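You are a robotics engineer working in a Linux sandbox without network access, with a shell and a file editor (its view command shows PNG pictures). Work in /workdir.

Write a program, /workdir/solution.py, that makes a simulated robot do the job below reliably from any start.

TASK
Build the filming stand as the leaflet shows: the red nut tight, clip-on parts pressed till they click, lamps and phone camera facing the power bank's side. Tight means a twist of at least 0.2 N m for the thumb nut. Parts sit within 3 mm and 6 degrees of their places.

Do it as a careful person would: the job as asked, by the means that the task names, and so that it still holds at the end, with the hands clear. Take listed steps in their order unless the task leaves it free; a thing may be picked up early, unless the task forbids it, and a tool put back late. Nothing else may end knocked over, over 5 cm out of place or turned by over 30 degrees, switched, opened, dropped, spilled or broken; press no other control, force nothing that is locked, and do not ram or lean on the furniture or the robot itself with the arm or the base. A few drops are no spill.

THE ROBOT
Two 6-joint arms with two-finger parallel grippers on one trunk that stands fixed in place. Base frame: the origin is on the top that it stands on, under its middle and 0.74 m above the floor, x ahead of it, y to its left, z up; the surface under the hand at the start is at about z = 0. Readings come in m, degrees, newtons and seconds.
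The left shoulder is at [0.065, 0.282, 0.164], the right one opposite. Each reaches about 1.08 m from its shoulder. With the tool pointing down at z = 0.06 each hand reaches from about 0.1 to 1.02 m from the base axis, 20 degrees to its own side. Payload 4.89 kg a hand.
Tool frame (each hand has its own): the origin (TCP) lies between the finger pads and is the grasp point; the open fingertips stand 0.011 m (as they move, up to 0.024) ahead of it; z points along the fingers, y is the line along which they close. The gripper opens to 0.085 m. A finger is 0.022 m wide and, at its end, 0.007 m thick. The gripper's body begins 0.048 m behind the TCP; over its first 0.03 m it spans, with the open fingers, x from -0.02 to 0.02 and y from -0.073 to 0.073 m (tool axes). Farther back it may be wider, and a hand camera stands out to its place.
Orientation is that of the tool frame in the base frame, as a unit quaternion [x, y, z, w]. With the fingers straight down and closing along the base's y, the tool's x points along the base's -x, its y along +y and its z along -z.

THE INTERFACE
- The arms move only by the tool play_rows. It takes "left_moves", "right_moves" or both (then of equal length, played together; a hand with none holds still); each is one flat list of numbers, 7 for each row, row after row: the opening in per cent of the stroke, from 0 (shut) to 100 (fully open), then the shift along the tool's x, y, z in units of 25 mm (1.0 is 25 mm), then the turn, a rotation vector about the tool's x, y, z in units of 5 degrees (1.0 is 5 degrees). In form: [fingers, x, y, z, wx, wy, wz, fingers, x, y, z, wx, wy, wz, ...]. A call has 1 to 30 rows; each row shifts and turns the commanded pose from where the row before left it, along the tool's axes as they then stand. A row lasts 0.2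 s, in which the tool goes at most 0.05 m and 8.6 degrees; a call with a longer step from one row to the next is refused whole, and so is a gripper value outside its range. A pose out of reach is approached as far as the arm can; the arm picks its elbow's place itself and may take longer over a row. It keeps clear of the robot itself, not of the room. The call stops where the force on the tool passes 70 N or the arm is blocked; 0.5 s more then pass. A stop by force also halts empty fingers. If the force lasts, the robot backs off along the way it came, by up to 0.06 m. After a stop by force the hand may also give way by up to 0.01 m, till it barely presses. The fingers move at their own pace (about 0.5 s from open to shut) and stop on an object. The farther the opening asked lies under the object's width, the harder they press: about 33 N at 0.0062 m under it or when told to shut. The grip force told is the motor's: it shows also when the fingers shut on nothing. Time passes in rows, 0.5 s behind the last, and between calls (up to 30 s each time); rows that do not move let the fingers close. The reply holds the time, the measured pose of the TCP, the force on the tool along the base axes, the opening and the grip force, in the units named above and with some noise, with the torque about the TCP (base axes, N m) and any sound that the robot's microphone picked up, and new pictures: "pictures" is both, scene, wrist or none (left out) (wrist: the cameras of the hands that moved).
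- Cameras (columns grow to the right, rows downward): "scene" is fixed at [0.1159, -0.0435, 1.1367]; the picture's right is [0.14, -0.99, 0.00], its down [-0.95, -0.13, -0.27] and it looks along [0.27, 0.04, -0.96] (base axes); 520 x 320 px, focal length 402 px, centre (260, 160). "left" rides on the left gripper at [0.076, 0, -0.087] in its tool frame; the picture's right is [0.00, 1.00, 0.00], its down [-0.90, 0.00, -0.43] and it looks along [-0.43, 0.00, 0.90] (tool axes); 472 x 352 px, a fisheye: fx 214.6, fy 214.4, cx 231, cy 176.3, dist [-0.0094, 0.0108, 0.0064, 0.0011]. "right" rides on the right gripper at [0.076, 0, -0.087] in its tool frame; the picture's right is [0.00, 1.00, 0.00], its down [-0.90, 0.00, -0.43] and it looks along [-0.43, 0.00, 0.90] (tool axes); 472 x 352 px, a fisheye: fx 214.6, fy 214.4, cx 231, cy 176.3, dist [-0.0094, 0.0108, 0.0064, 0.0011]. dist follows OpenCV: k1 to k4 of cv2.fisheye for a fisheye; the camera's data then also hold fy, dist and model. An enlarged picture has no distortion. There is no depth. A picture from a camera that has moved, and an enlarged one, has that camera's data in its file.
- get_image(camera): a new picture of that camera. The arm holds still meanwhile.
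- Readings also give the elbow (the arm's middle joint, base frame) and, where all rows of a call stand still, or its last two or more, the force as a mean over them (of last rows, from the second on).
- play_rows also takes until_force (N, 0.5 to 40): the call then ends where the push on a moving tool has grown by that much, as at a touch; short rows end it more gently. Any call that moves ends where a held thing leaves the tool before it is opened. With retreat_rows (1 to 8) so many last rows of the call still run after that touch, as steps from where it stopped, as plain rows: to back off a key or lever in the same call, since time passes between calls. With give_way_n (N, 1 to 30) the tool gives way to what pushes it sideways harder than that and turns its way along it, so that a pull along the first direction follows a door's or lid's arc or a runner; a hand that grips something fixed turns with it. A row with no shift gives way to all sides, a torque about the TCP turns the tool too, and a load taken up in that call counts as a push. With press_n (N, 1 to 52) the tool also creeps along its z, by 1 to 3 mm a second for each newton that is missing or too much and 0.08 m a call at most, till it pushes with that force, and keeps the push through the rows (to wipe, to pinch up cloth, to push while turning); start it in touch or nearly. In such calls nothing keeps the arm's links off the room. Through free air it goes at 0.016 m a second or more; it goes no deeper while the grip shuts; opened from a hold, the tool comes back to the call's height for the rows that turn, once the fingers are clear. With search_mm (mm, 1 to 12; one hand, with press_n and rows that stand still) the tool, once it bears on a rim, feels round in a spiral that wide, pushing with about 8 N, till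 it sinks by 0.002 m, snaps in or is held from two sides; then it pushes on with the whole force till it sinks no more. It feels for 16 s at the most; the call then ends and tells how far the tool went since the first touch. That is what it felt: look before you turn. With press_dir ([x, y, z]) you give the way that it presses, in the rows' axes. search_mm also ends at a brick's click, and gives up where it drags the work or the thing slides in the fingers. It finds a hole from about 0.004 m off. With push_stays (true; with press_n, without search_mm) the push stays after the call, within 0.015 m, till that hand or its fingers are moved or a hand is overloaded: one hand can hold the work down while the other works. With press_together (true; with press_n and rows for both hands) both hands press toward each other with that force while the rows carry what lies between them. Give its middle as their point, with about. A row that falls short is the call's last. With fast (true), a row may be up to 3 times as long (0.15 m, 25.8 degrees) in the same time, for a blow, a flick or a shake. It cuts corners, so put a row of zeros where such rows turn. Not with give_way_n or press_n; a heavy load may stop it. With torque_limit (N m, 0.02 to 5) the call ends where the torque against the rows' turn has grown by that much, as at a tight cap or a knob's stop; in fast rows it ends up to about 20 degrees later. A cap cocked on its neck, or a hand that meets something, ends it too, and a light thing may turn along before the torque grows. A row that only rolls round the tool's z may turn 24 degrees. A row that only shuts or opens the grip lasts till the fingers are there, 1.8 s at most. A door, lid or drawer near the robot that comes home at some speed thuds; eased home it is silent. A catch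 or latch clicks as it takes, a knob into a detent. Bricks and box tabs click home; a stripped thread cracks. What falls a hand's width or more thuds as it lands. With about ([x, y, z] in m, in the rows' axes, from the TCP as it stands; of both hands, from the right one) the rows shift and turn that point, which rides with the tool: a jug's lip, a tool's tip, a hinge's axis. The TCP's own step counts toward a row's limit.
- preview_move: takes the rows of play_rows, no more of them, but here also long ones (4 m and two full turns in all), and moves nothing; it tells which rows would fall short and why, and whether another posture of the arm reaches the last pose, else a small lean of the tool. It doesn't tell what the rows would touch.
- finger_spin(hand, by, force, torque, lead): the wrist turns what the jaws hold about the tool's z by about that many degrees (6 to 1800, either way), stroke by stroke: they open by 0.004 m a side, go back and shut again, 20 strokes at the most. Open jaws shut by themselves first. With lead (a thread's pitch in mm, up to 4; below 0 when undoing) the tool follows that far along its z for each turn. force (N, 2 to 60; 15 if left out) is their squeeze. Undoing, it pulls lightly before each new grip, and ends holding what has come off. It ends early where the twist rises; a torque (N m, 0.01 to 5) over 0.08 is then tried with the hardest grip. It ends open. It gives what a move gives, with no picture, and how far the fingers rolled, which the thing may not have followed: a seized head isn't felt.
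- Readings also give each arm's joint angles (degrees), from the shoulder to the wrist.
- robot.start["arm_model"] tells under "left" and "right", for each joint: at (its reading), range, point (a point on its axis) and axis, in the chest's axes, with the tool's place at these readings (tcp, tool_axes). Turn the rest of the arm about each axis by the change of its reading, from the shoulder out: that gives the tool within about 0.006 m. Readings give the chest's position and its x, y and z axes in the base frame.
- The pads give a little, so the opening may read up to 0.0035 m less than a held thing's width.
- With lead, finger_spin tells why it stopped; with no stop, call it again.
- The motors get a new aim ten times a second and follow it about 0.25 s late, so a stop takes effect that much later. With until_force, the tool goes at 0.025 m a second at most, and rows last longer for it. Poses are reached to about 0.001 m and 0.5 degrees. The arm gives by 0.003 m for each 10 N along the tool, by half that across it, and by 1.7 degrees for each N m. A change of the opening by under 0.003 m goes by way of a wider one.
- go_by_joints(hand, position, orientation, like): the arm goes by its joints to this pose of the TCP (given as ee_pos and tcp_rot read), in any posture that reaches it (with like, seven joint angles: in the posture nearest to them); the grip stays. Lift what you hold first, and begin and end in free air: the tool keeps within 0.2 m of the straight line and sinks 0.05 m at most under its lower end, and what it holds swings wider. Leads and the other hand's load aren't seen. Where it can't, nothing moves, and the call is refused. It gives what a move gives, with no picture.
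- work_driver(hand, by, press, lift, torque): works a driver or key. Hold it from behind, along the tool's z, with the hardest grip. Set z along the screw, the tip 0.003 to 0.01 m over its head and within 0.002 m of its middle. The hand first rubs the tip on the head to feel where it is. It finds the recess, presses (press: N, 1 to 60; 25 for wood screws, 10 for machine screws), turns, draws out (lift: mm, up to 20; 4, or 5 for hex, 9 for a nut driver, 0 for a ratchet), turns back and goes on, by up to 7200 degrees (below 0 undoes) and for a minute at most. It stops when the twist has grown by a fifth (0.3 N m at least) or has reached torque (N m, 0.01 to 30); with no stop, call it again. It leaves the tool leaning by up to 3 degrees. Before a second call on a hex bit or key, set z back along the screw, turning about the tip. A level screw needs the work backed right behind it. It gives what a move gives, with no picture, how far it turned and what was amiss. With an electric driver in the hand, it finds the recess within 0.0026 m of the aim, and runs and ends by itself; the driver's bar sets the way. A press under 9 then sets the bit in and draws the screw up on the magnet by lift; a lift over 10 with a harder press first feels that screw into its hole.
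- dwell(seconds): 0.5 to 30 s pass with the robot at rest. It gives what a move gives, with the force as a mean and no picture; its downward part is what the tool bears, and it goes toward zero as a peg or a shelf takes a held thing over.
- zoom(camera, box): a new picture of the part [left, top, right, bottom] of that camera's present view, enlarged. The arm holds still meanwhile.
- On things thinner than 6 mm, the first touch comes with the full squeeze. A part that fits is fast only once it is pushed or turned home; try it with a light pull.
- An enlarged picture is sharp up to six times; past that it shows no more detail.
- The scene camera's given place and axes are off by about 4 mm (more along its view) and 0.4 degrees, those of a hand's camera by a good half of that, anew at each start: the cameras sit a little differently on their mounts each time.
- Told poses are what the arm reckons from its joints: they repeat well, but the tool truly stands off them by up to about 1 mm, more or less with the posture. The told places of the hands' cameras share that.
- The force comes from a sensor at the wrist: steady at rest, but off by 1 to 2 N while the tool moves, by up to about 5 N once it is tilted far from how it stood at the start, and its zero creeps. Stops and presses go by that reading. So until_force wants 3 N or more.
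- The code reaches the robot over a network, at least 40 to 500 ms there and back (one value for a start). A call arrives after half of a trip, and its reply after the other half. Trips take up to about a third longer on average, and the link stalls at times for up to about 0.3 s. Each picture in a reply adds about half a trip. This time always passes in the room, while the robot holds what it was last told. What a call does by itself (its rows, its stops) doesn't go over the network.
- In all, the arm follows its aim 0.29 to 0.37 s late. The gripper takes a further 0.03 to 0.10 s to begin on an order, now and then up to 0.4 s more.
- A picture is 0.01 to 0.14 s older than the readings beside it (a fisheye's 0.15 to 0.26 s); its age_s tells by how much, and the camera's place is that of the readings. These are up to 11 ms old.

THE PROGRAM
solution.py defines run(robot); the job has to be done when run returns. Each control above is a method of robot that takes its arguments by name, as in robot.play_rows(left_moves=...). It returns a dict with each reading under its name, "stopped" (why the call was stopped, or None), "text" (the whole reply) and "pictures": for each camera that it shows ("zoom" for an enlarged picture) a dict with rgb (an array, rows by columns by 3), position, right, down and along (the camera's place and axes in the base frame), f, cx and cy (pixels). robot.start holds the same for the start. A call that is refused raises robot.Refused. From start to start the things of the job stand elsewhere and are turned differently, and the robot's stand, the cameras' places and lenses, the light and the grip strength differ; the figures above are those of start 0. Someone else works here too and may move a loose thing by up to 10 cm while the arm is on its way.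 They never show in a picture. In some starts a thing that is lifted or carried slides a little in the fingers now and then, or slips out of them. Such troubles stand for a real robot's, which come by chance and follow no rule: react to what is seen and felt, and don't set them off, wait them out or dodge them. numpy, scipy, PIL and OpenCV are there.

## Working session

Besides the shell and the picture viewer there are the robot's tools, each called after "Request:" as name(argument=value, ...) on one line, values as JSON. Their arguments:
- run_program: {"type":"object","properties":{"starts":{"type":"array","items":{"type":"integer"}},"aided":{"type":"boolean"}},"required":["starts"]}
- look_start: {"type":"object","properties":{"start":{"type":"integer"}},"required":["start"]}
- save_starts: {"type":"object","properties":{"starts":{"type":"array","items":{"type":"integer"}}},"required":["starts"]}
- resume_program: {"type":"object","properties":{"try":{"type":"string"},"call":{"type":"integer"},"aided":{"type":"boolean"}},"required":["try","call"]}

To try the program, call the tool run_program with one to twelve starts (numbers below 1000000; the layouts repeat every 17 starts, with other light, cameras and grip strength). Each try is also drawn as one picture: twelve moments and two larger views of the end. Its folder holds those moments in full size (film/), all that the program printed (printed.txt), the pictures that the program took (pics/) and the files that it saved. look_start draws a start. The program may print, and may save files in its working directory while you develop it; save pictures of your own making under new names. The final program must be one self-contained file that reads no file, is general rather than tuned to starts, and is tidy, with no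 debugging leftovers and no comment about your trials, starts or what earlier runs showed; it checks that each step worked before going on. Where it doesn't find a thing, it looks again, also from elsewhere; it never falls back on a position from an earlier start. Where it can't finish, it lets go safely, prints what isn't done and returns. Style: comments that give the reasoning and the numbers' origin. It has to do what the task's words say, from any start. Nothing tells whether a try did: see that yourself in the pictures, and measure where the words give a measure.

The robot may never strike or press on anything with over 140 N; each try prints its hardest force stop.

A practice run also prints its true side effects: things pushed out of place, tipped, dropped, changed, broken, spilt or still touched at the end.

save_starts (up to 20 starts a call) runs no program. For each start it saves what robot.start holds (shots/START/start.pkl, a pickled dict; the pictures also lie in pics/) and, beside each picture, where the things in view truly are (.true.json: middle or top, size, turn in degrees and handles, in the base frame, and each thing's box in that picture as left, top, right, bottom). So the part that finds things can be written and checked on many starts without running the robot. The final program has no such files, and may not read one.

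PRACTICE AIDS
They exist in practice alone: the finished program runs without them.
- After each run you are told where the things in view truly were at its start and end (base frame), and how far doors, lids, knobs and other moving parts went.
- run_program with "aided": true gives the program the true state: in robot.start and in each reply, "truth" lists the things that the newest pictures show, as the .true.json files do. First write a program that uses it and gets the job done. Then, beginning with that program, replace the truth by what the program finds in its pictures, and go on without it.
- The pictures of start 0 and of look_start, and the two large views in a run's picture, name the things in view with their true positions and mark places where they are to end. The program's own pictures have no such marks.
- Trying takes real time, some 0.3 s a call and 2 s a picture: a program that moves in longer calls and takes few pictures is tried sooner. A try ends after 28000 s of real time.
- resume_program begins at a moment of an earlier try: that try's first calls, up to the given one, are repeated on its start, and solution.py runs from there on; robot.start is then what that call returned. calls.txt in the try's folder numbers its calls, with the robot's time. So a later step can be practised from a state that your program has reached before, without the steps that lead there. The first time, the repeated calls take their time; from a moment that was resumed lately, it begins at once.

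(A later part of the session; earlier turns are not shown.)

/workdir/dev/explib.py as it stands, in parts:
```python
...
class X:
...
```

Request:
run_program(starts=[0], aided=true)

```text
start 0: the program ran to its end; ended at 48 s after 37 calls; force stops 0; side effects: none; picture: runs/006_start0/film.png
truly, at the start (base frame, m): cast foot middle [0.326, 0.092, 0.02], turned -178.0 degrees; power bank middle [0.317, 0.432, 0.011], turned -46.0 degrees; cross bar middle [0.481, -0.046, 0.022], turned -95.0 degrees; purple phone middle [0.472, 0.379, 0.043], turned -93.0 degrees; blue filter middle [0.414, 0.425, 0.044], turned -93.0 degrees; orange filter middle [0.41, 0.343, 0.044], turned -93.0 degrees; square column middle [0.295, 0.258, 0.064], turned 81.0 degrees; thumb nut middle [0.235, -0.036, 0.006], turned 50.0 degrees; phone cradle middle [0.12, 0.237, 0.016], turned 71.0 degrees; video lamp middle [0.218, -0.382, 0.033], turned 37.0 degrees; video lamp middle [0.367, -0.06, 0.033], turned 48.0 degrees; microphone middle [0.355, -0.203, 0.038], turned 62.0 degrees; foam windshield middle [0.186, -0.279, 0.02], turned -81.0 degrees; leaflet middle [0.686, 0.161, 0.133], turned -92.0 degrees; slotted block middle [0.441, 0.345, 0.014], turned -93.0 degrees; bar rest middle [0.481, -0.046, 0.006], turned -95.0 degrees
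truly, at the end (base frame, m): cast foot middle [0.326, 0.092, 0.02], turned -178.0 degrees; power bank middle [0.317, 0.432, 0.011], turned -46.0 degrees; cross bar middle [0.481, -0.046, 0.022], turned -95.0 degrees; purple phone middle [0.472, 0.379, 0.043], turned -93.0 degrees; blue filter middle [0.414, 0.425, 0.044], turned -93.0 degrees; orange filter middle [0.41, 0.343, 0.044], turned -93.0 degrees; square column middle [0.295, 0.258, 0.064], turned 81.0 degrees; thumb nut middle [0.235, -0.036, 0.006], turned 50.0 degrees; phone cradle middle [0.12, 0.237, 0.016], turned 71.0 degrees; video lamp middle [0.218, -0.382, 0.033], turned 37.0 degrees; video lamp middle [0.367, -0.06, 0.033], turned 48.0 degrees; microphone middle [0.355, -0.203, 0.038], turned 62.0 degrees; foam windshield middle [0.186, -0.279, 0.02], turned -81.0 degrees; leaflet middle [0.686, 0.161, 0.133], turned -92.0 degrees; slotted block middle [0.441, 0.345, 0.014], turned -93.0 degrees; bar rest middle [0.481, -0.046, 0.006], turned -95.0 degrees
432, 0.011], 'size': [0.092, 0.044, 0.022], 'yaw': -46.0, 'tilt': 0, 'foot_top_z': [0.0, 0.022]}, {'name': 'cross bar', 'centre': [0.481, -0.046, 0.022], 'size': [0.3, 0.056, 0.02], 'yaw': -95.0, 'tilt': 0, 'foot_top_z': [0.012, 0.032]}, {'name': 'purple phone', 'centre': [0.472, 0.379, 0.043], 'size': [0.136, 0.008, 0.066], 'yaw': -93.0, 'tilt': 0, 'foot_top_z': [0.01, 0.076]}, {'name': 'blue filter', 'centre': [0.414, 0.425, 0.044], 'size': [0.046, 0.003, 0.068], 'yaw': -93.0, 'tilt': 0, 'foot_top_z': [0.01, 0.078]}, {'name': 'orange filter', 'centre': [0.41, 0.343, 0.044], 'size': [0.046, 0.003, 0.068], 'yaw': -93.0, 'tilt': 0, 'foot_top_z': [0.01, 0.078]}, {'name': 'square column', 'centre': [0.295, 0.258, 0.064], 'size': [0.036, 0.036,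 0.128], 'yaw': 81.0, 'tilt': 0, 'foot_top_z': [0.0, 0.128]}, {'name': 'thumb nut', 'centre': [0.235, -0.036, 0.006], 'size': [0.027, 0.027, 0.011], 'yaw': 50.0, 'tilt': 0, 'foot_top_z': [0.0, 0.011]}, {'name': 'phone cradle', 'centre': [0.12, 0.237, 0.016], 'size': [0.072, 0.02, 0.031], 'yaw': 71.0, 'tilt': 0, 'foot_top_z': [0.0, 0.031]}, {'name': 'video lamp', 'centre': [0.218, -0.382, 0.033], 'size': [0.054, 0.034, 0.066], 'yaw': 37.0, 'tilt': 0, 'foot_top_z': [0.0, 0.066]}, {'name': 'video lamp', 'centre': [0.367, -0.06, 0.033], 'size': [0.054, 0.034, 0.066], 'yaw': 48.0, 'tilt': 0, 'foot_top_z': [0.0, 0.066]}, {'name': 'microphone', 'centre': [0.355, -0.203, 0.038], 'size': [0.026, 0.026, 0.075], 'yaw': 62.0, 'tilt': 0, 'foot_top_z': [0.0, 0.075]}, {'name': 'foam windshield', 'centre': [0.186, -0.279, 0.02], 'size': [0.032, 0.032, 0.04], 'yaw': -81.0, 'tilt': 0, 'foot_top_z': [0.0, 0.04]}, {'name': 'leaflet', 'centre': [0.686, 0.161, 0.133], 'size': [0.42, 0.193, 0.265], 'yaw': -92.0, 'tilt': 0, 'foot_top_z': [0.0, 0.265]}, {'name': 'slotted block', 'centre': [0.441, 0.345, 0.014], 'size': [0.24, 0.1, 0.028], 'yaw': -93.0, 'tilt': 0, 'foot_top_z': [0.0, 0.028]}, {'name': 'bar rest', 'centre': [0.481, -0.046, 0.006], 'size': [0.192, 0.07, 0.012], 'yaw': -95.0, 'tilt': 0, 'foot_top_z': [0.0, 0.012]}], 'pictures': {}}
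dict_keys(['stopped', 'text', 't', 'left_ee_pos', 'left_tcp_rot', 'left_wrist_force', 'left_mean force', 'left_torque', 'left_opening', 'left_grip_force', 'left_joint angles', 'left_elbow', 'right_ee_pos', 'right_tcp_rot', 'right_wrist_force', 'right_mean force', 'right_torque', 'right_opening', 'right_grip_force', 'right_joint angles', 'right_elbow', 'chest position', 'chest axes', 'truth', 'pictures'])
```

```bash
cd /workdir; cat runs/006_start0/printed.txt | cut -c1-900; head -5 runs/006_start0/calls.txt | cut -c1-200
```

```text
start 0.0 [0.56, -0.2348, 0.3249] [ 0.    0.   -0.11] [0.0, 0.0, 0.0] None
x-0.18 z+0.04 1.6 [0.3792, -0.2347, 0.3648] [ 0.11 -0.23 -0.11] [0.1, -0.4, -0.1] None
dwell 3.1 [0.3801, -0.2344, 0.3646] [ 0.    0.   -0.11] [-0.1, -0.5, -0.3] None
dwell 5.0 [0.3801, -0.2344, 0.3646] [ 0.    0.   -0.11] [-0.1, -0.3, -0.4] None
zero 6.2 [0.3801, -0.2344, 0.3646] [ 0.    0.   -0.11] [-0.2, -0.5, -0.3] None
yaw-80 9.2 [0.3802, -0.2344, 0.3643] [ -0.12   0.12 -80.18] [0.1, -0.5, 0.4] None
dwell 10.6 [0.3802, -0.2344, 0.3643] [ -0.12   0.12 -80.02] [0.0, -0.4, 0.4] None
zero 11.7 [0.3802, -0.2344, 0.3643] [ -0.12   0.12 -80.02] [-0.2, -0.3, 0.5] None
yaw0 14.8 [0.3802, -0.2343, 0.3647] [0.   0.   0.11] [0.0, -0.3, 0.2] None
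zero 16.0 [0.3802, -0.2343, 0.3647] [ 0.    0.   -0.11] [-0.2, -0.2, -0.1] None
zero 17.2 [0.3802, -0.2343, 0.3647] [ 0.    0.   -0.11] [-0.1, -0.4, 0.0] None
tilt24 18.8 [0.3798, -0.2342, 0.3649] [ 0.12 23.9   0.  ] [-0.1, -1.9, 1.1] None
zero 20.1 [0.3799, -0.2342, 0.3649] [ 0.23 24.01  0.  ] [0.0, -1.9, 1.0] None
zero 21.3 [0.3799, -0.2342, 0.3649] [ 0.23 24.01  0.  ] [0.1, -1.6, 1.1] None
tilt0 23.3 [0.3799, -0.2341, 0.3651] [0. 0. 0.] [-0.3, -0.5, 0.2] None
zero 24.6 [0.3799, -0.2342, 0.3653] [0. 0. 0.] [-0.3, -0.4, 0.3] None
y+0.25mm 25.8 [0.3799, -0.2342, 0.3653] [0. 0. 0.] [-0.4, -0.2, 0.4] None
y+0.25mm 27.0 [0.3799, -0.2342, 0.3653] [0. 0. 0.] [-0.3, -0.5, 0.2] None
y+0.25mm 28.2 [0.3799, -0.2342, 0.3653] [0. 0. 0.] [-0.2, -0.3, 0.1] None
y+0.25mm 29.4 [0.3799, -0.2342, 0.3653] [0. 0. 0.] [-0.4, -0.5, 0.1] None
y-0.5mm 30.6 [0.3799, -0.2342, 0.3653] [0. 0. 0.] [-0.3, -0.6, 0.2] None
y-0.5mm 31.9 [0.3799, -0.2342, 0.3653] [0. 0. 0.] [-0.4, -0.5, -0.1] None
y-0.5mm 33.1 [0.38, -0.2354, 0.3653] [0. 0. 0.] [-0.1, -0.7, -0.2] None
rz 0.2 34.3 [0.38, -0.2353, 0.3654] [0. 0. 0.] [-0.1, -0.6, 0.0] None
rz 0.2 35.5 [0.38, -0.2353, 0.3653] [ 0.    0.   -0.46] [0.1, -0.7, -0.5] None
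rz 0.2 36.8 [0.38, -0.2353, 0.3653] [ 0.    0.   -0.46] [-0.1, -0.6, -0.3] None
rz 0.2 38.0 [0.38, -0.2353, 0.3653] [ 0.    0.   -1.03] [-0.2, -0.3, -0.3] None
ry 0.2 39.2 [0.38, -0.2353, 0.3653] [ 0.    0.   -1.03] [-0.4, -0.2, -0.7] None
ry 0.2 40.5 [0.3801, -0.2353, 0.3653] [-0.11  0.46 -1.03] [-0.1, -0.3, -0.2] None
ry 0.2 41.7 [0.3801, -0.2353, 0.3653] [-0.11  0.46 -1.03] [0.1, 0.2, 0.0] None
ry 0.2 42.9 [0.3801, -0.2353, 0.3653] [-0.11  0.46 -1.03] [0.1, -0.2, 0.1] None
back 44.4 [0.3801, -0.2353, 0.3651] [ 0.   -0.11  0.11] [-0.3, 0.1, 0.4] None
{'stopped': None, 'text': 'every row is in reach', 'every row is in reach': '', 'truth': [{'name': 'cast foot', 'centre': [0.326, 0.092, 0.02], 'size': [0.17, 0.136, 0.04], 'yaw': -178.0, 'tilt': 0, 'foot_top_z': [0.0, 0.04]}, {'name': 'power bank', 'centre': [0.317, 0.432, 0.011], 'size': [0.092, 0.044, 0.022], 'yaw': -46.0, 'tilt': 0, 'foot_top_z': [0.0, 0.022]}, {'name': 'cross bar', 'centre': [0.481, -0.046, 0.022], 'size': [0.3, 0.056, 0.02], 'yaw': -95.0, 'tilt': 0, 'foot_top_z': [0.012, 0.032]}, {'name': 'purple phone', 'centre': [0.472, 0.379, 0.043], 'size': [0.136, 0.008, 0.066], 'yaw': -93.0, 'tilt': 0, 'foot_top_z': [0.01, 0.076]}, {'name': 'blue filter', 'centre': [0.414, 0.425, 0.044], 'size': [0.046, 0.003, 0.068], 'yaw': -93.0, 'tilt': 0, 'foot_top_z': [0.01, 0.078]}, {'name': 'orange filter', 'centre': [0.41, 0.343, 0.044], 'size': [0.046, 0.003, 0.068], 'yaw': -93.0, 't
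{'stopped': None, 'text': "right hand would fall short: row 1 (row 1: the arm would meet the robot's body; short by 0.144 m and 0.0 degrees; no clear posture reaches the last pose from here)", 'right hand would fall short': "row 1 (row 1: the arm would meet the robot's body; short by 0.144 m and 0.0 degrees; no clear posture reaches the last pose from here)", 'truth': [{'name': 'cast foot', 'centre': [0.326, 0.092, 0.02], 'size': [0.17, 0.136, 0.04], 'yaw': -178.0, 'tilt': 0, 'foot_top_z': [0.0, 0.04]}, {'name': 'power bank', 'centre': [0.317, 0.432, 0.011], 'size': [0.092, 0.044, 0.022], 'yaw': -46.0, 'tilt': 0, 'foot_top_z': [0.0, 0.022]}, {'name': 'cross bar', 'centre': [0.481, -0.046, 0.022], 'size': [0.3, 0.056, 0.02], 'yaw': -95.0, 'tilt': 0, 'foot_top_z': [0.012, 0.032]}, {'name': 'purple phone', 'centre': [0.472, 0.379, 0.043], 'size': [0.136, 0.008, 0.066], 'yaw': -93.0, 'tilt':
{'stopped': None, 'text': "right hand would fall short: row 1 (row 1: the arm would meet the robot's body; short by 0.042 m and 0.0 degrees; no clear posture reaches the last pose from here; it does with the tool turned by [15.0, 0.0, 0.0] degrees about the base axes)", 'right hand would fall short': "row 1 (row 1: the arm would meet the robot's body; short by 0.042 m and 0.0 degrees; no clear posture reaches the last pose from here; it does with the tool turned by [15.0, 0.0, 0.0] degrees about the base axes)", 'truth': [{'name': 'cast foot', 'centre': [0.326, 0.092, 0.02], 'size': [0.17, 0.136, 0.04], 'yaw': -178.0, 'tilt': 0, 'foot_top_z': [0.0, 0.04]}, {'name': 'power bank', 'centre': [0.317, 0.432, 0.011], 'size': [0.092, 0.044, 0.022], 'yaw': -46.0, 'tilt': 0, 'foot_top_z': [0.0, 0.022]}, {'name': 'cross bar', 'centre': [0.481, -0.046, 0.022], 'size': [0.3, 0.056, 0.02], 'yaw': -95
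{'stopped': None, 'text': 'right hand would fall short: row 1 (row 1: joint 6 at its end (1 is at the shoulder); short by 0.001 m and 33.0 degrees; another posture of the arm reaches the last pose)', 'right hand would fall short': 'row 1 (row 1: joint 6 at its end (1 is at the shoulder); short by 0.001 m and 33.0 degrees; another posture of the arm reaches the last pose)', 'truth': [{'name': 'cast foot', 'centre': [0.326, 0.092, 0.02], 'size': [0.17, 0.136, 0.04], 'yaw': -178.0, 'tilt': 0, 'foot_top_z': [0.0, 0.04]}, {'name': 'power bank', 'centre': [0.317, 0.432, 0.011], 'size': [0.092, 0.044, 0.022], 'yaw': -46.0, 'tilt': 0, 'foot_top_z': [0.0, 0.022]}, {'name': 'cross bar', 'centre': [0.481, -0.046, 0.022], 'size': [0.3, 0.056, 0.02], 'yaw': -95.0, 'tilt': 0, 'foot_top_z': [0.012, 0.032]}, {'name': 'purple phone', 'centre': [0.472, 0.379, 0.043], 'size': [0.136, 0.008, 0.066], 'yaw': 
{'stopped': None, 'text': 'right hand would fall short: row 1 (row 1: the arm would meet the other arm; short by 0.073 m and 0.0 degrees; no clear posture reaches the last pose from here; it does with the tool turned by [30.0, 0.0, 0.0] degrees about the base axes)', 'right hand would fall short': 'row 1 (row 1: the arm would meet the other arm; short by 0.073 m and 0.0 degrees; no clear posture reaches the last pose from here; it does with the tool turned by [30.0, 0.0, 0.0] degrees about the base axes)', 'truth': [{'name': 'cast foot', 'centre': [0.326, 0.092, 0.02], 'size': [0.17, 0.136, 0.04], 'yaw': -178.0, 'tilt': 0, 'foot_top_z': [0.0, 0.04]}, {'name': 'power bank', 'centre': [0.317, 0.432, 0.011], 'size': [0.092, 0.044, 0.022], 'yaw': -46.0, 'tilt': 0, 'foot_top_z': [0.0, 0.022]}, {'name': 'cross bar', 'centre': [0.481, -0.046, 0.022], 'size': [0.3, 0.056, 0.02], 'yaw': -95.0, 't
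dict_keys(['stopped', 'text', 't', 'left_ee_pos', 'left_tcp_rot', 'left_wrist_force', 'left_mean force', 'left_torque', 'left_opening', 'left_grip_force', 'left_joint angles', 'left_elbow', 'right_ee_pos', 'right_tcp_rot', 'right_wrist_force', 'right_mean force', 'right_torque', 'right_opening', 'right_grip_force', 'right_joint angles', 'right_elbow', 'chest position', 'chest axes', 'truth', 'pictures'])
1 1.6 s play_rows
2 3.1 s dwell
3 5.0 s dwell
4 6.2 s play_rows
5 9.2 s play_rows
```

```bash
cd /workdir
cat dev/explib.py > solution.py; cat >> solution.py <<'EOF'
def run(robot):
    x=X(robot); h='right'
    P=lambda rows,**k:robot.play_rows(right_moves=[float(v) for r in rows for v in r],**k)
    Z=[100,0,0,0,0,0,0]
    r=P([[100,1.8,1.2,0,0,0,0]]*5+[Z]*3)
    rng=np.random.default_rng(0)
    row=lambda d,w=0:[100,-d[0]/25,d[1]/25,-d[2]/25,0,0,w/5]
    for name,det,w in (('none',(0,0,0),0),('z6',(0,0,6),0),('xyz3',(3,3,3),1),('x4',(4,0,0),0),('down',None,0)):
        p0=np.array(r[h+'_ee_pos'])*1000; cmd=np.zeros(3); E=[]
        for i in range(10):
            d=np.array([*rng.uniform(-.8,.8,2),0])
            if det is None:
                d[2]=-8 if i%2==0 else 8; r=P([row(d/2),row(d/2),Z])
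            else: r=P([row(np.array(det)*1.,0)]+[row(d-det,0),Z,Z])
            cmd+=d; E.append(np.array(r[h+'_ee_pos'])*1000-p0-cmd)
        print(name,np.round(np.array(E).T,1),sep='\n')
EOF
```

```text
(no output)
```

Request:
run_program(starts=[7])

```text
start 7: the program crashed; ended at 0 s after 1 calls; force stops 0; side effects: none; picture: runs/007_start7/film.png
truly, at the start (base frame, m): cast foot middle [0.219, -0.051, 0.02], turned 163.0 degrees; power bank middle [0.287, 0.246, 0.011], turned 76.0 degrees; cross bar middle [0.486, -0.085, 0.022], turned -90.0 degrees; purple phone middle [0.432, 0.258, 0.043], turned -90.0 degrees; blue filter middle [0.372, 0.301, 0.044], turned -90.0 degrees; orange filter middle [0.372, 0.219, 0.044], turned -90.0 degrees; square column middle [0.59, 0.105, 0.064], turned -48.0 degrees; thumb nut middle [0.372, -0.256, 0.006], turned -18.0 degrees; phone cradle middle [0.086, 0.205, 0.016], turned -131.0 degrees; video lamp middle [0.275, -0.45, 0.033], turned -31.0 degrees; video lamp middle [0.258, -0.225, 0.033], turned 43.0 degrees; microphone middle [0.371, -0.074, 0.038], turned 30.0 degrees; foam windshield middle [0.381, -0.157, 0.02], turned 148.0 degrees; slotted block middle [0.402, 0.223, 0.014], turned -90.0 degrees; leaflet middle [0.666, -0.159, 0.133], turned -97.0 degrees; bar rest middle [0.486, -0.085, 0.006], turned -90.0 degrees
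truly, at the end (base frame, m): cast foot middle [0.219, -0.051, 0.02], turned 163.0 degrees; power bank middle [0.287, 0.246, 0.011], turned 76.0 degrees; cross bar middle [0.486, -0.085, 0.022], turned -90.0 degrees; purple phone middle [0.432, 0.258, 0.043], turned -90.0 degrees; blue filter middle [0.372, 0.301, 0.044], turned -90.0 degrees; orange filter middle [0.372, 0.219, 0.044], turned -90.0 degrees; square column middle [0.59, 0.105, 0.064], turned -48.0 degrees; thumb nut middle [0.372, -0.256, 0.006], turned -18.0 degrees; phone cradle middle [0.086, 0.205, 0.016], turned -131.0 degrees; video lamp middle [0.275, -0.45, 0.033], turned -31.0 degrees; video lamp middle [0.258, -0.225, 0.033], turned 43.0 degrees; microphone middle [0.371, -0.074, 0.038], turned 30.0 degrees; foam windshield middle [0.381, -0.157, 0.02], turned 148.0 degrees; slotted block middle [0.402, 0.223, 0.014], turned -90.0 degrees; leaflet middle [0.666, -0.159, 0.133], turned -97.0 degrees; bar rest middle [0.486, -0.085, 0.006], turned -90.0 degrees
Traceback (most recent call last):
  File "solution.py", line 47, in run
    r=P([[100,1.8,1.2,0,0,0,0]]*5+[Z]*3)
  File "solution.py", line 45, in <lambda>
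    P=lambda rows,**k:robot.play_rows(right_moves=[float(v) for r in rows for v in r],**k)
                      ~~~~~~~~~~~~~~~^^^^^^^^^^^^^^^^^^^^^^^^^^^^^^^^^^^^^^^^^^^^^^^^^^^^^
Refused: row 1 steps farther than a row can; nothing moved
```

```bash
cd /workdir; sed -i 's/\[\[100,1.8,1.2,0,0,0,0\]\]\*5/[[100,1.5,1.0,0,0,0,0]]*6/' solution.py
```

```text
(no output)
```

Request:
run_program(starts=[7], aided=true)

```text
start 7: the program ran to its end; ended at 82 s after 51 calls; force stops 0; side effects: none; picture: runs/008_start7/film.png
truly, at the start (base frame, m): cast foot middle [0.219, -0.051, 0.02], turned 163.0 degrees; power bank middle [0.287, 0.246, 0.011], turned 76.0 degrees; cross bar middle [0.486, -0.085, 0.022], turned -90.0 degrees; purple phone middle [0.432, 0.258, 0.043], turned -90.0 degrees; blue filter middle [0.372, 0.301, 0.044], turned -90.0 degrees; orange filter middle [0.372, 0.219, 0.044], turned -90.0 degrees; square column middle [0.59, 0.105, 0.064], turned -48.0 degrees; thumb nut middle [0.372, -0.256, 0.006], turned -18.0 degrees; phone cradle middle [0.086, 0.205, 0.016], turned -131.0 degrees; video lamp middle [0.275, -0.45, 0.033], turned -31.0 degrees; video lamp middle [0.258, -0.225, 0.033], turned 43.0 degrees; microphone middle [0.371, -0.074, 0.038], turned 30.0 degrees; foam windshield middle [0.381, -0.157, 0.02], turned 148.0 degrees; slotted block middle [0.402, 0.223, 0.014], turned -90.0 degrees; leaflet middle [0.666, -0.159, 0.133], turned -97.0 degrees; bar rest middle [0.486, -0.085, 0.006], turned -90.0 degrees
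truly, at the end (base frame, m): cast foot middle [0.219, -0.051, 0.02], turned 163.0 degrees; power bank middle [0.287, 0.246, 0.011], turned 76.0 degrees; cross bar middle [0.486, -0.085, 0.022], turned -90.0 degrees; purple phone middle [0.432, 0.258, 0.043], turned -90.0 degrees; blue filter middle [0.372, 0.301, 0.044], turned -90.0 degrees; orange filter middle [0.372, 0.219, 0.044], turned -90.0 degrees; square column middle [0.59, 0.105, 0.064], turned -48.0 degrees; thumb nut middle [0.372, -0.256, 0.006], turned -18.0 degrees; phone cradle middle [0.086, 0.205, 0.016], turned -131.0 degrees; video lamp middle [0.275, -0.45, 0.033], turned -31.0 degrees; video lamp middle [0.258, -0.225, 0.033], turned 43.0 degrees; microphone middle [0.371, -0.074, 0.038], turned 30.0 degrees; foam windshield middle [0.381, -0.157, 0.02], turned 148.0 degrees; slotted block middle [0.402, 0.223, 0.014], turned -90.0 degrees; leaflet middle [0.666, -0.159, 0.133], turned -97.0 degrees; bar rest middle [0.486, -0.085, 0.006], turned -90.0 degrees
none
[[-0.1  0.   0.2  0.   0.8  0.3  0.1  0.5 -0.1  0.3]
 [ 0.4  0.5  0.7  0.3  0.   0.8  0.8  0.7  0.6  0.7]
 [ 0.   0.1  0.   0.  -0.1 -0.1 -0.2 -0.1 -0.1 -0.1]]
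z6
[[-0.1 -0.2 -0.3  0.2  0.  -0.3  0.2  0.2 -0.5 -0. ]
 [-0.2 -0.3 -0.1 -0.2 -0.6 -0.3 -0.6 -0.3 -0.3 -0. ]
 [ 1.   1.   0.9  0.6  0.4  0.7  0.2  0.3  0.4  0.9]]
xyz3
[[ 0.2 -0.2  0.3  0.3  0.   0.4  0.5  0.2  0.4  0.5]
 [-0.8 -0.7  0.1 -0.3 -0.  -0.3 -0.3  0.2 -0.2  0.4]
 [-0.2 -0.4 -0.5  0.  -0.8 -0.5 -0.6 -0.1 -0.1 -0.5]]
x4
[[ 0.1 -0.5 -0.7 -0.3 -0.2 -0.6  0.1 -0.2 -0.5 -0.3]
 [-0.9 -1.  -0.5 -1.3 -0.7 -0.7 -0.8 -0.5 -1.2 -0.5]
 [-0.1  0.  -0.5 -0.6  0.5 -0.5 -0.4  0.5  0.3  0.1]]
down
[[-0.4 -0.6 -0.2 -0.2 -0.   0.1  0.2 -0.   0.  -0.5]
 [-0.1 -0.6 -1.1 -0.6 -0.5 -0.6 -0.4 -0.6 -0.3 -0.8]
 [-0.2  0.   0.1 -0.5  0.1 -0.4 -0.1 -0.1  0.2  0.2]]
```

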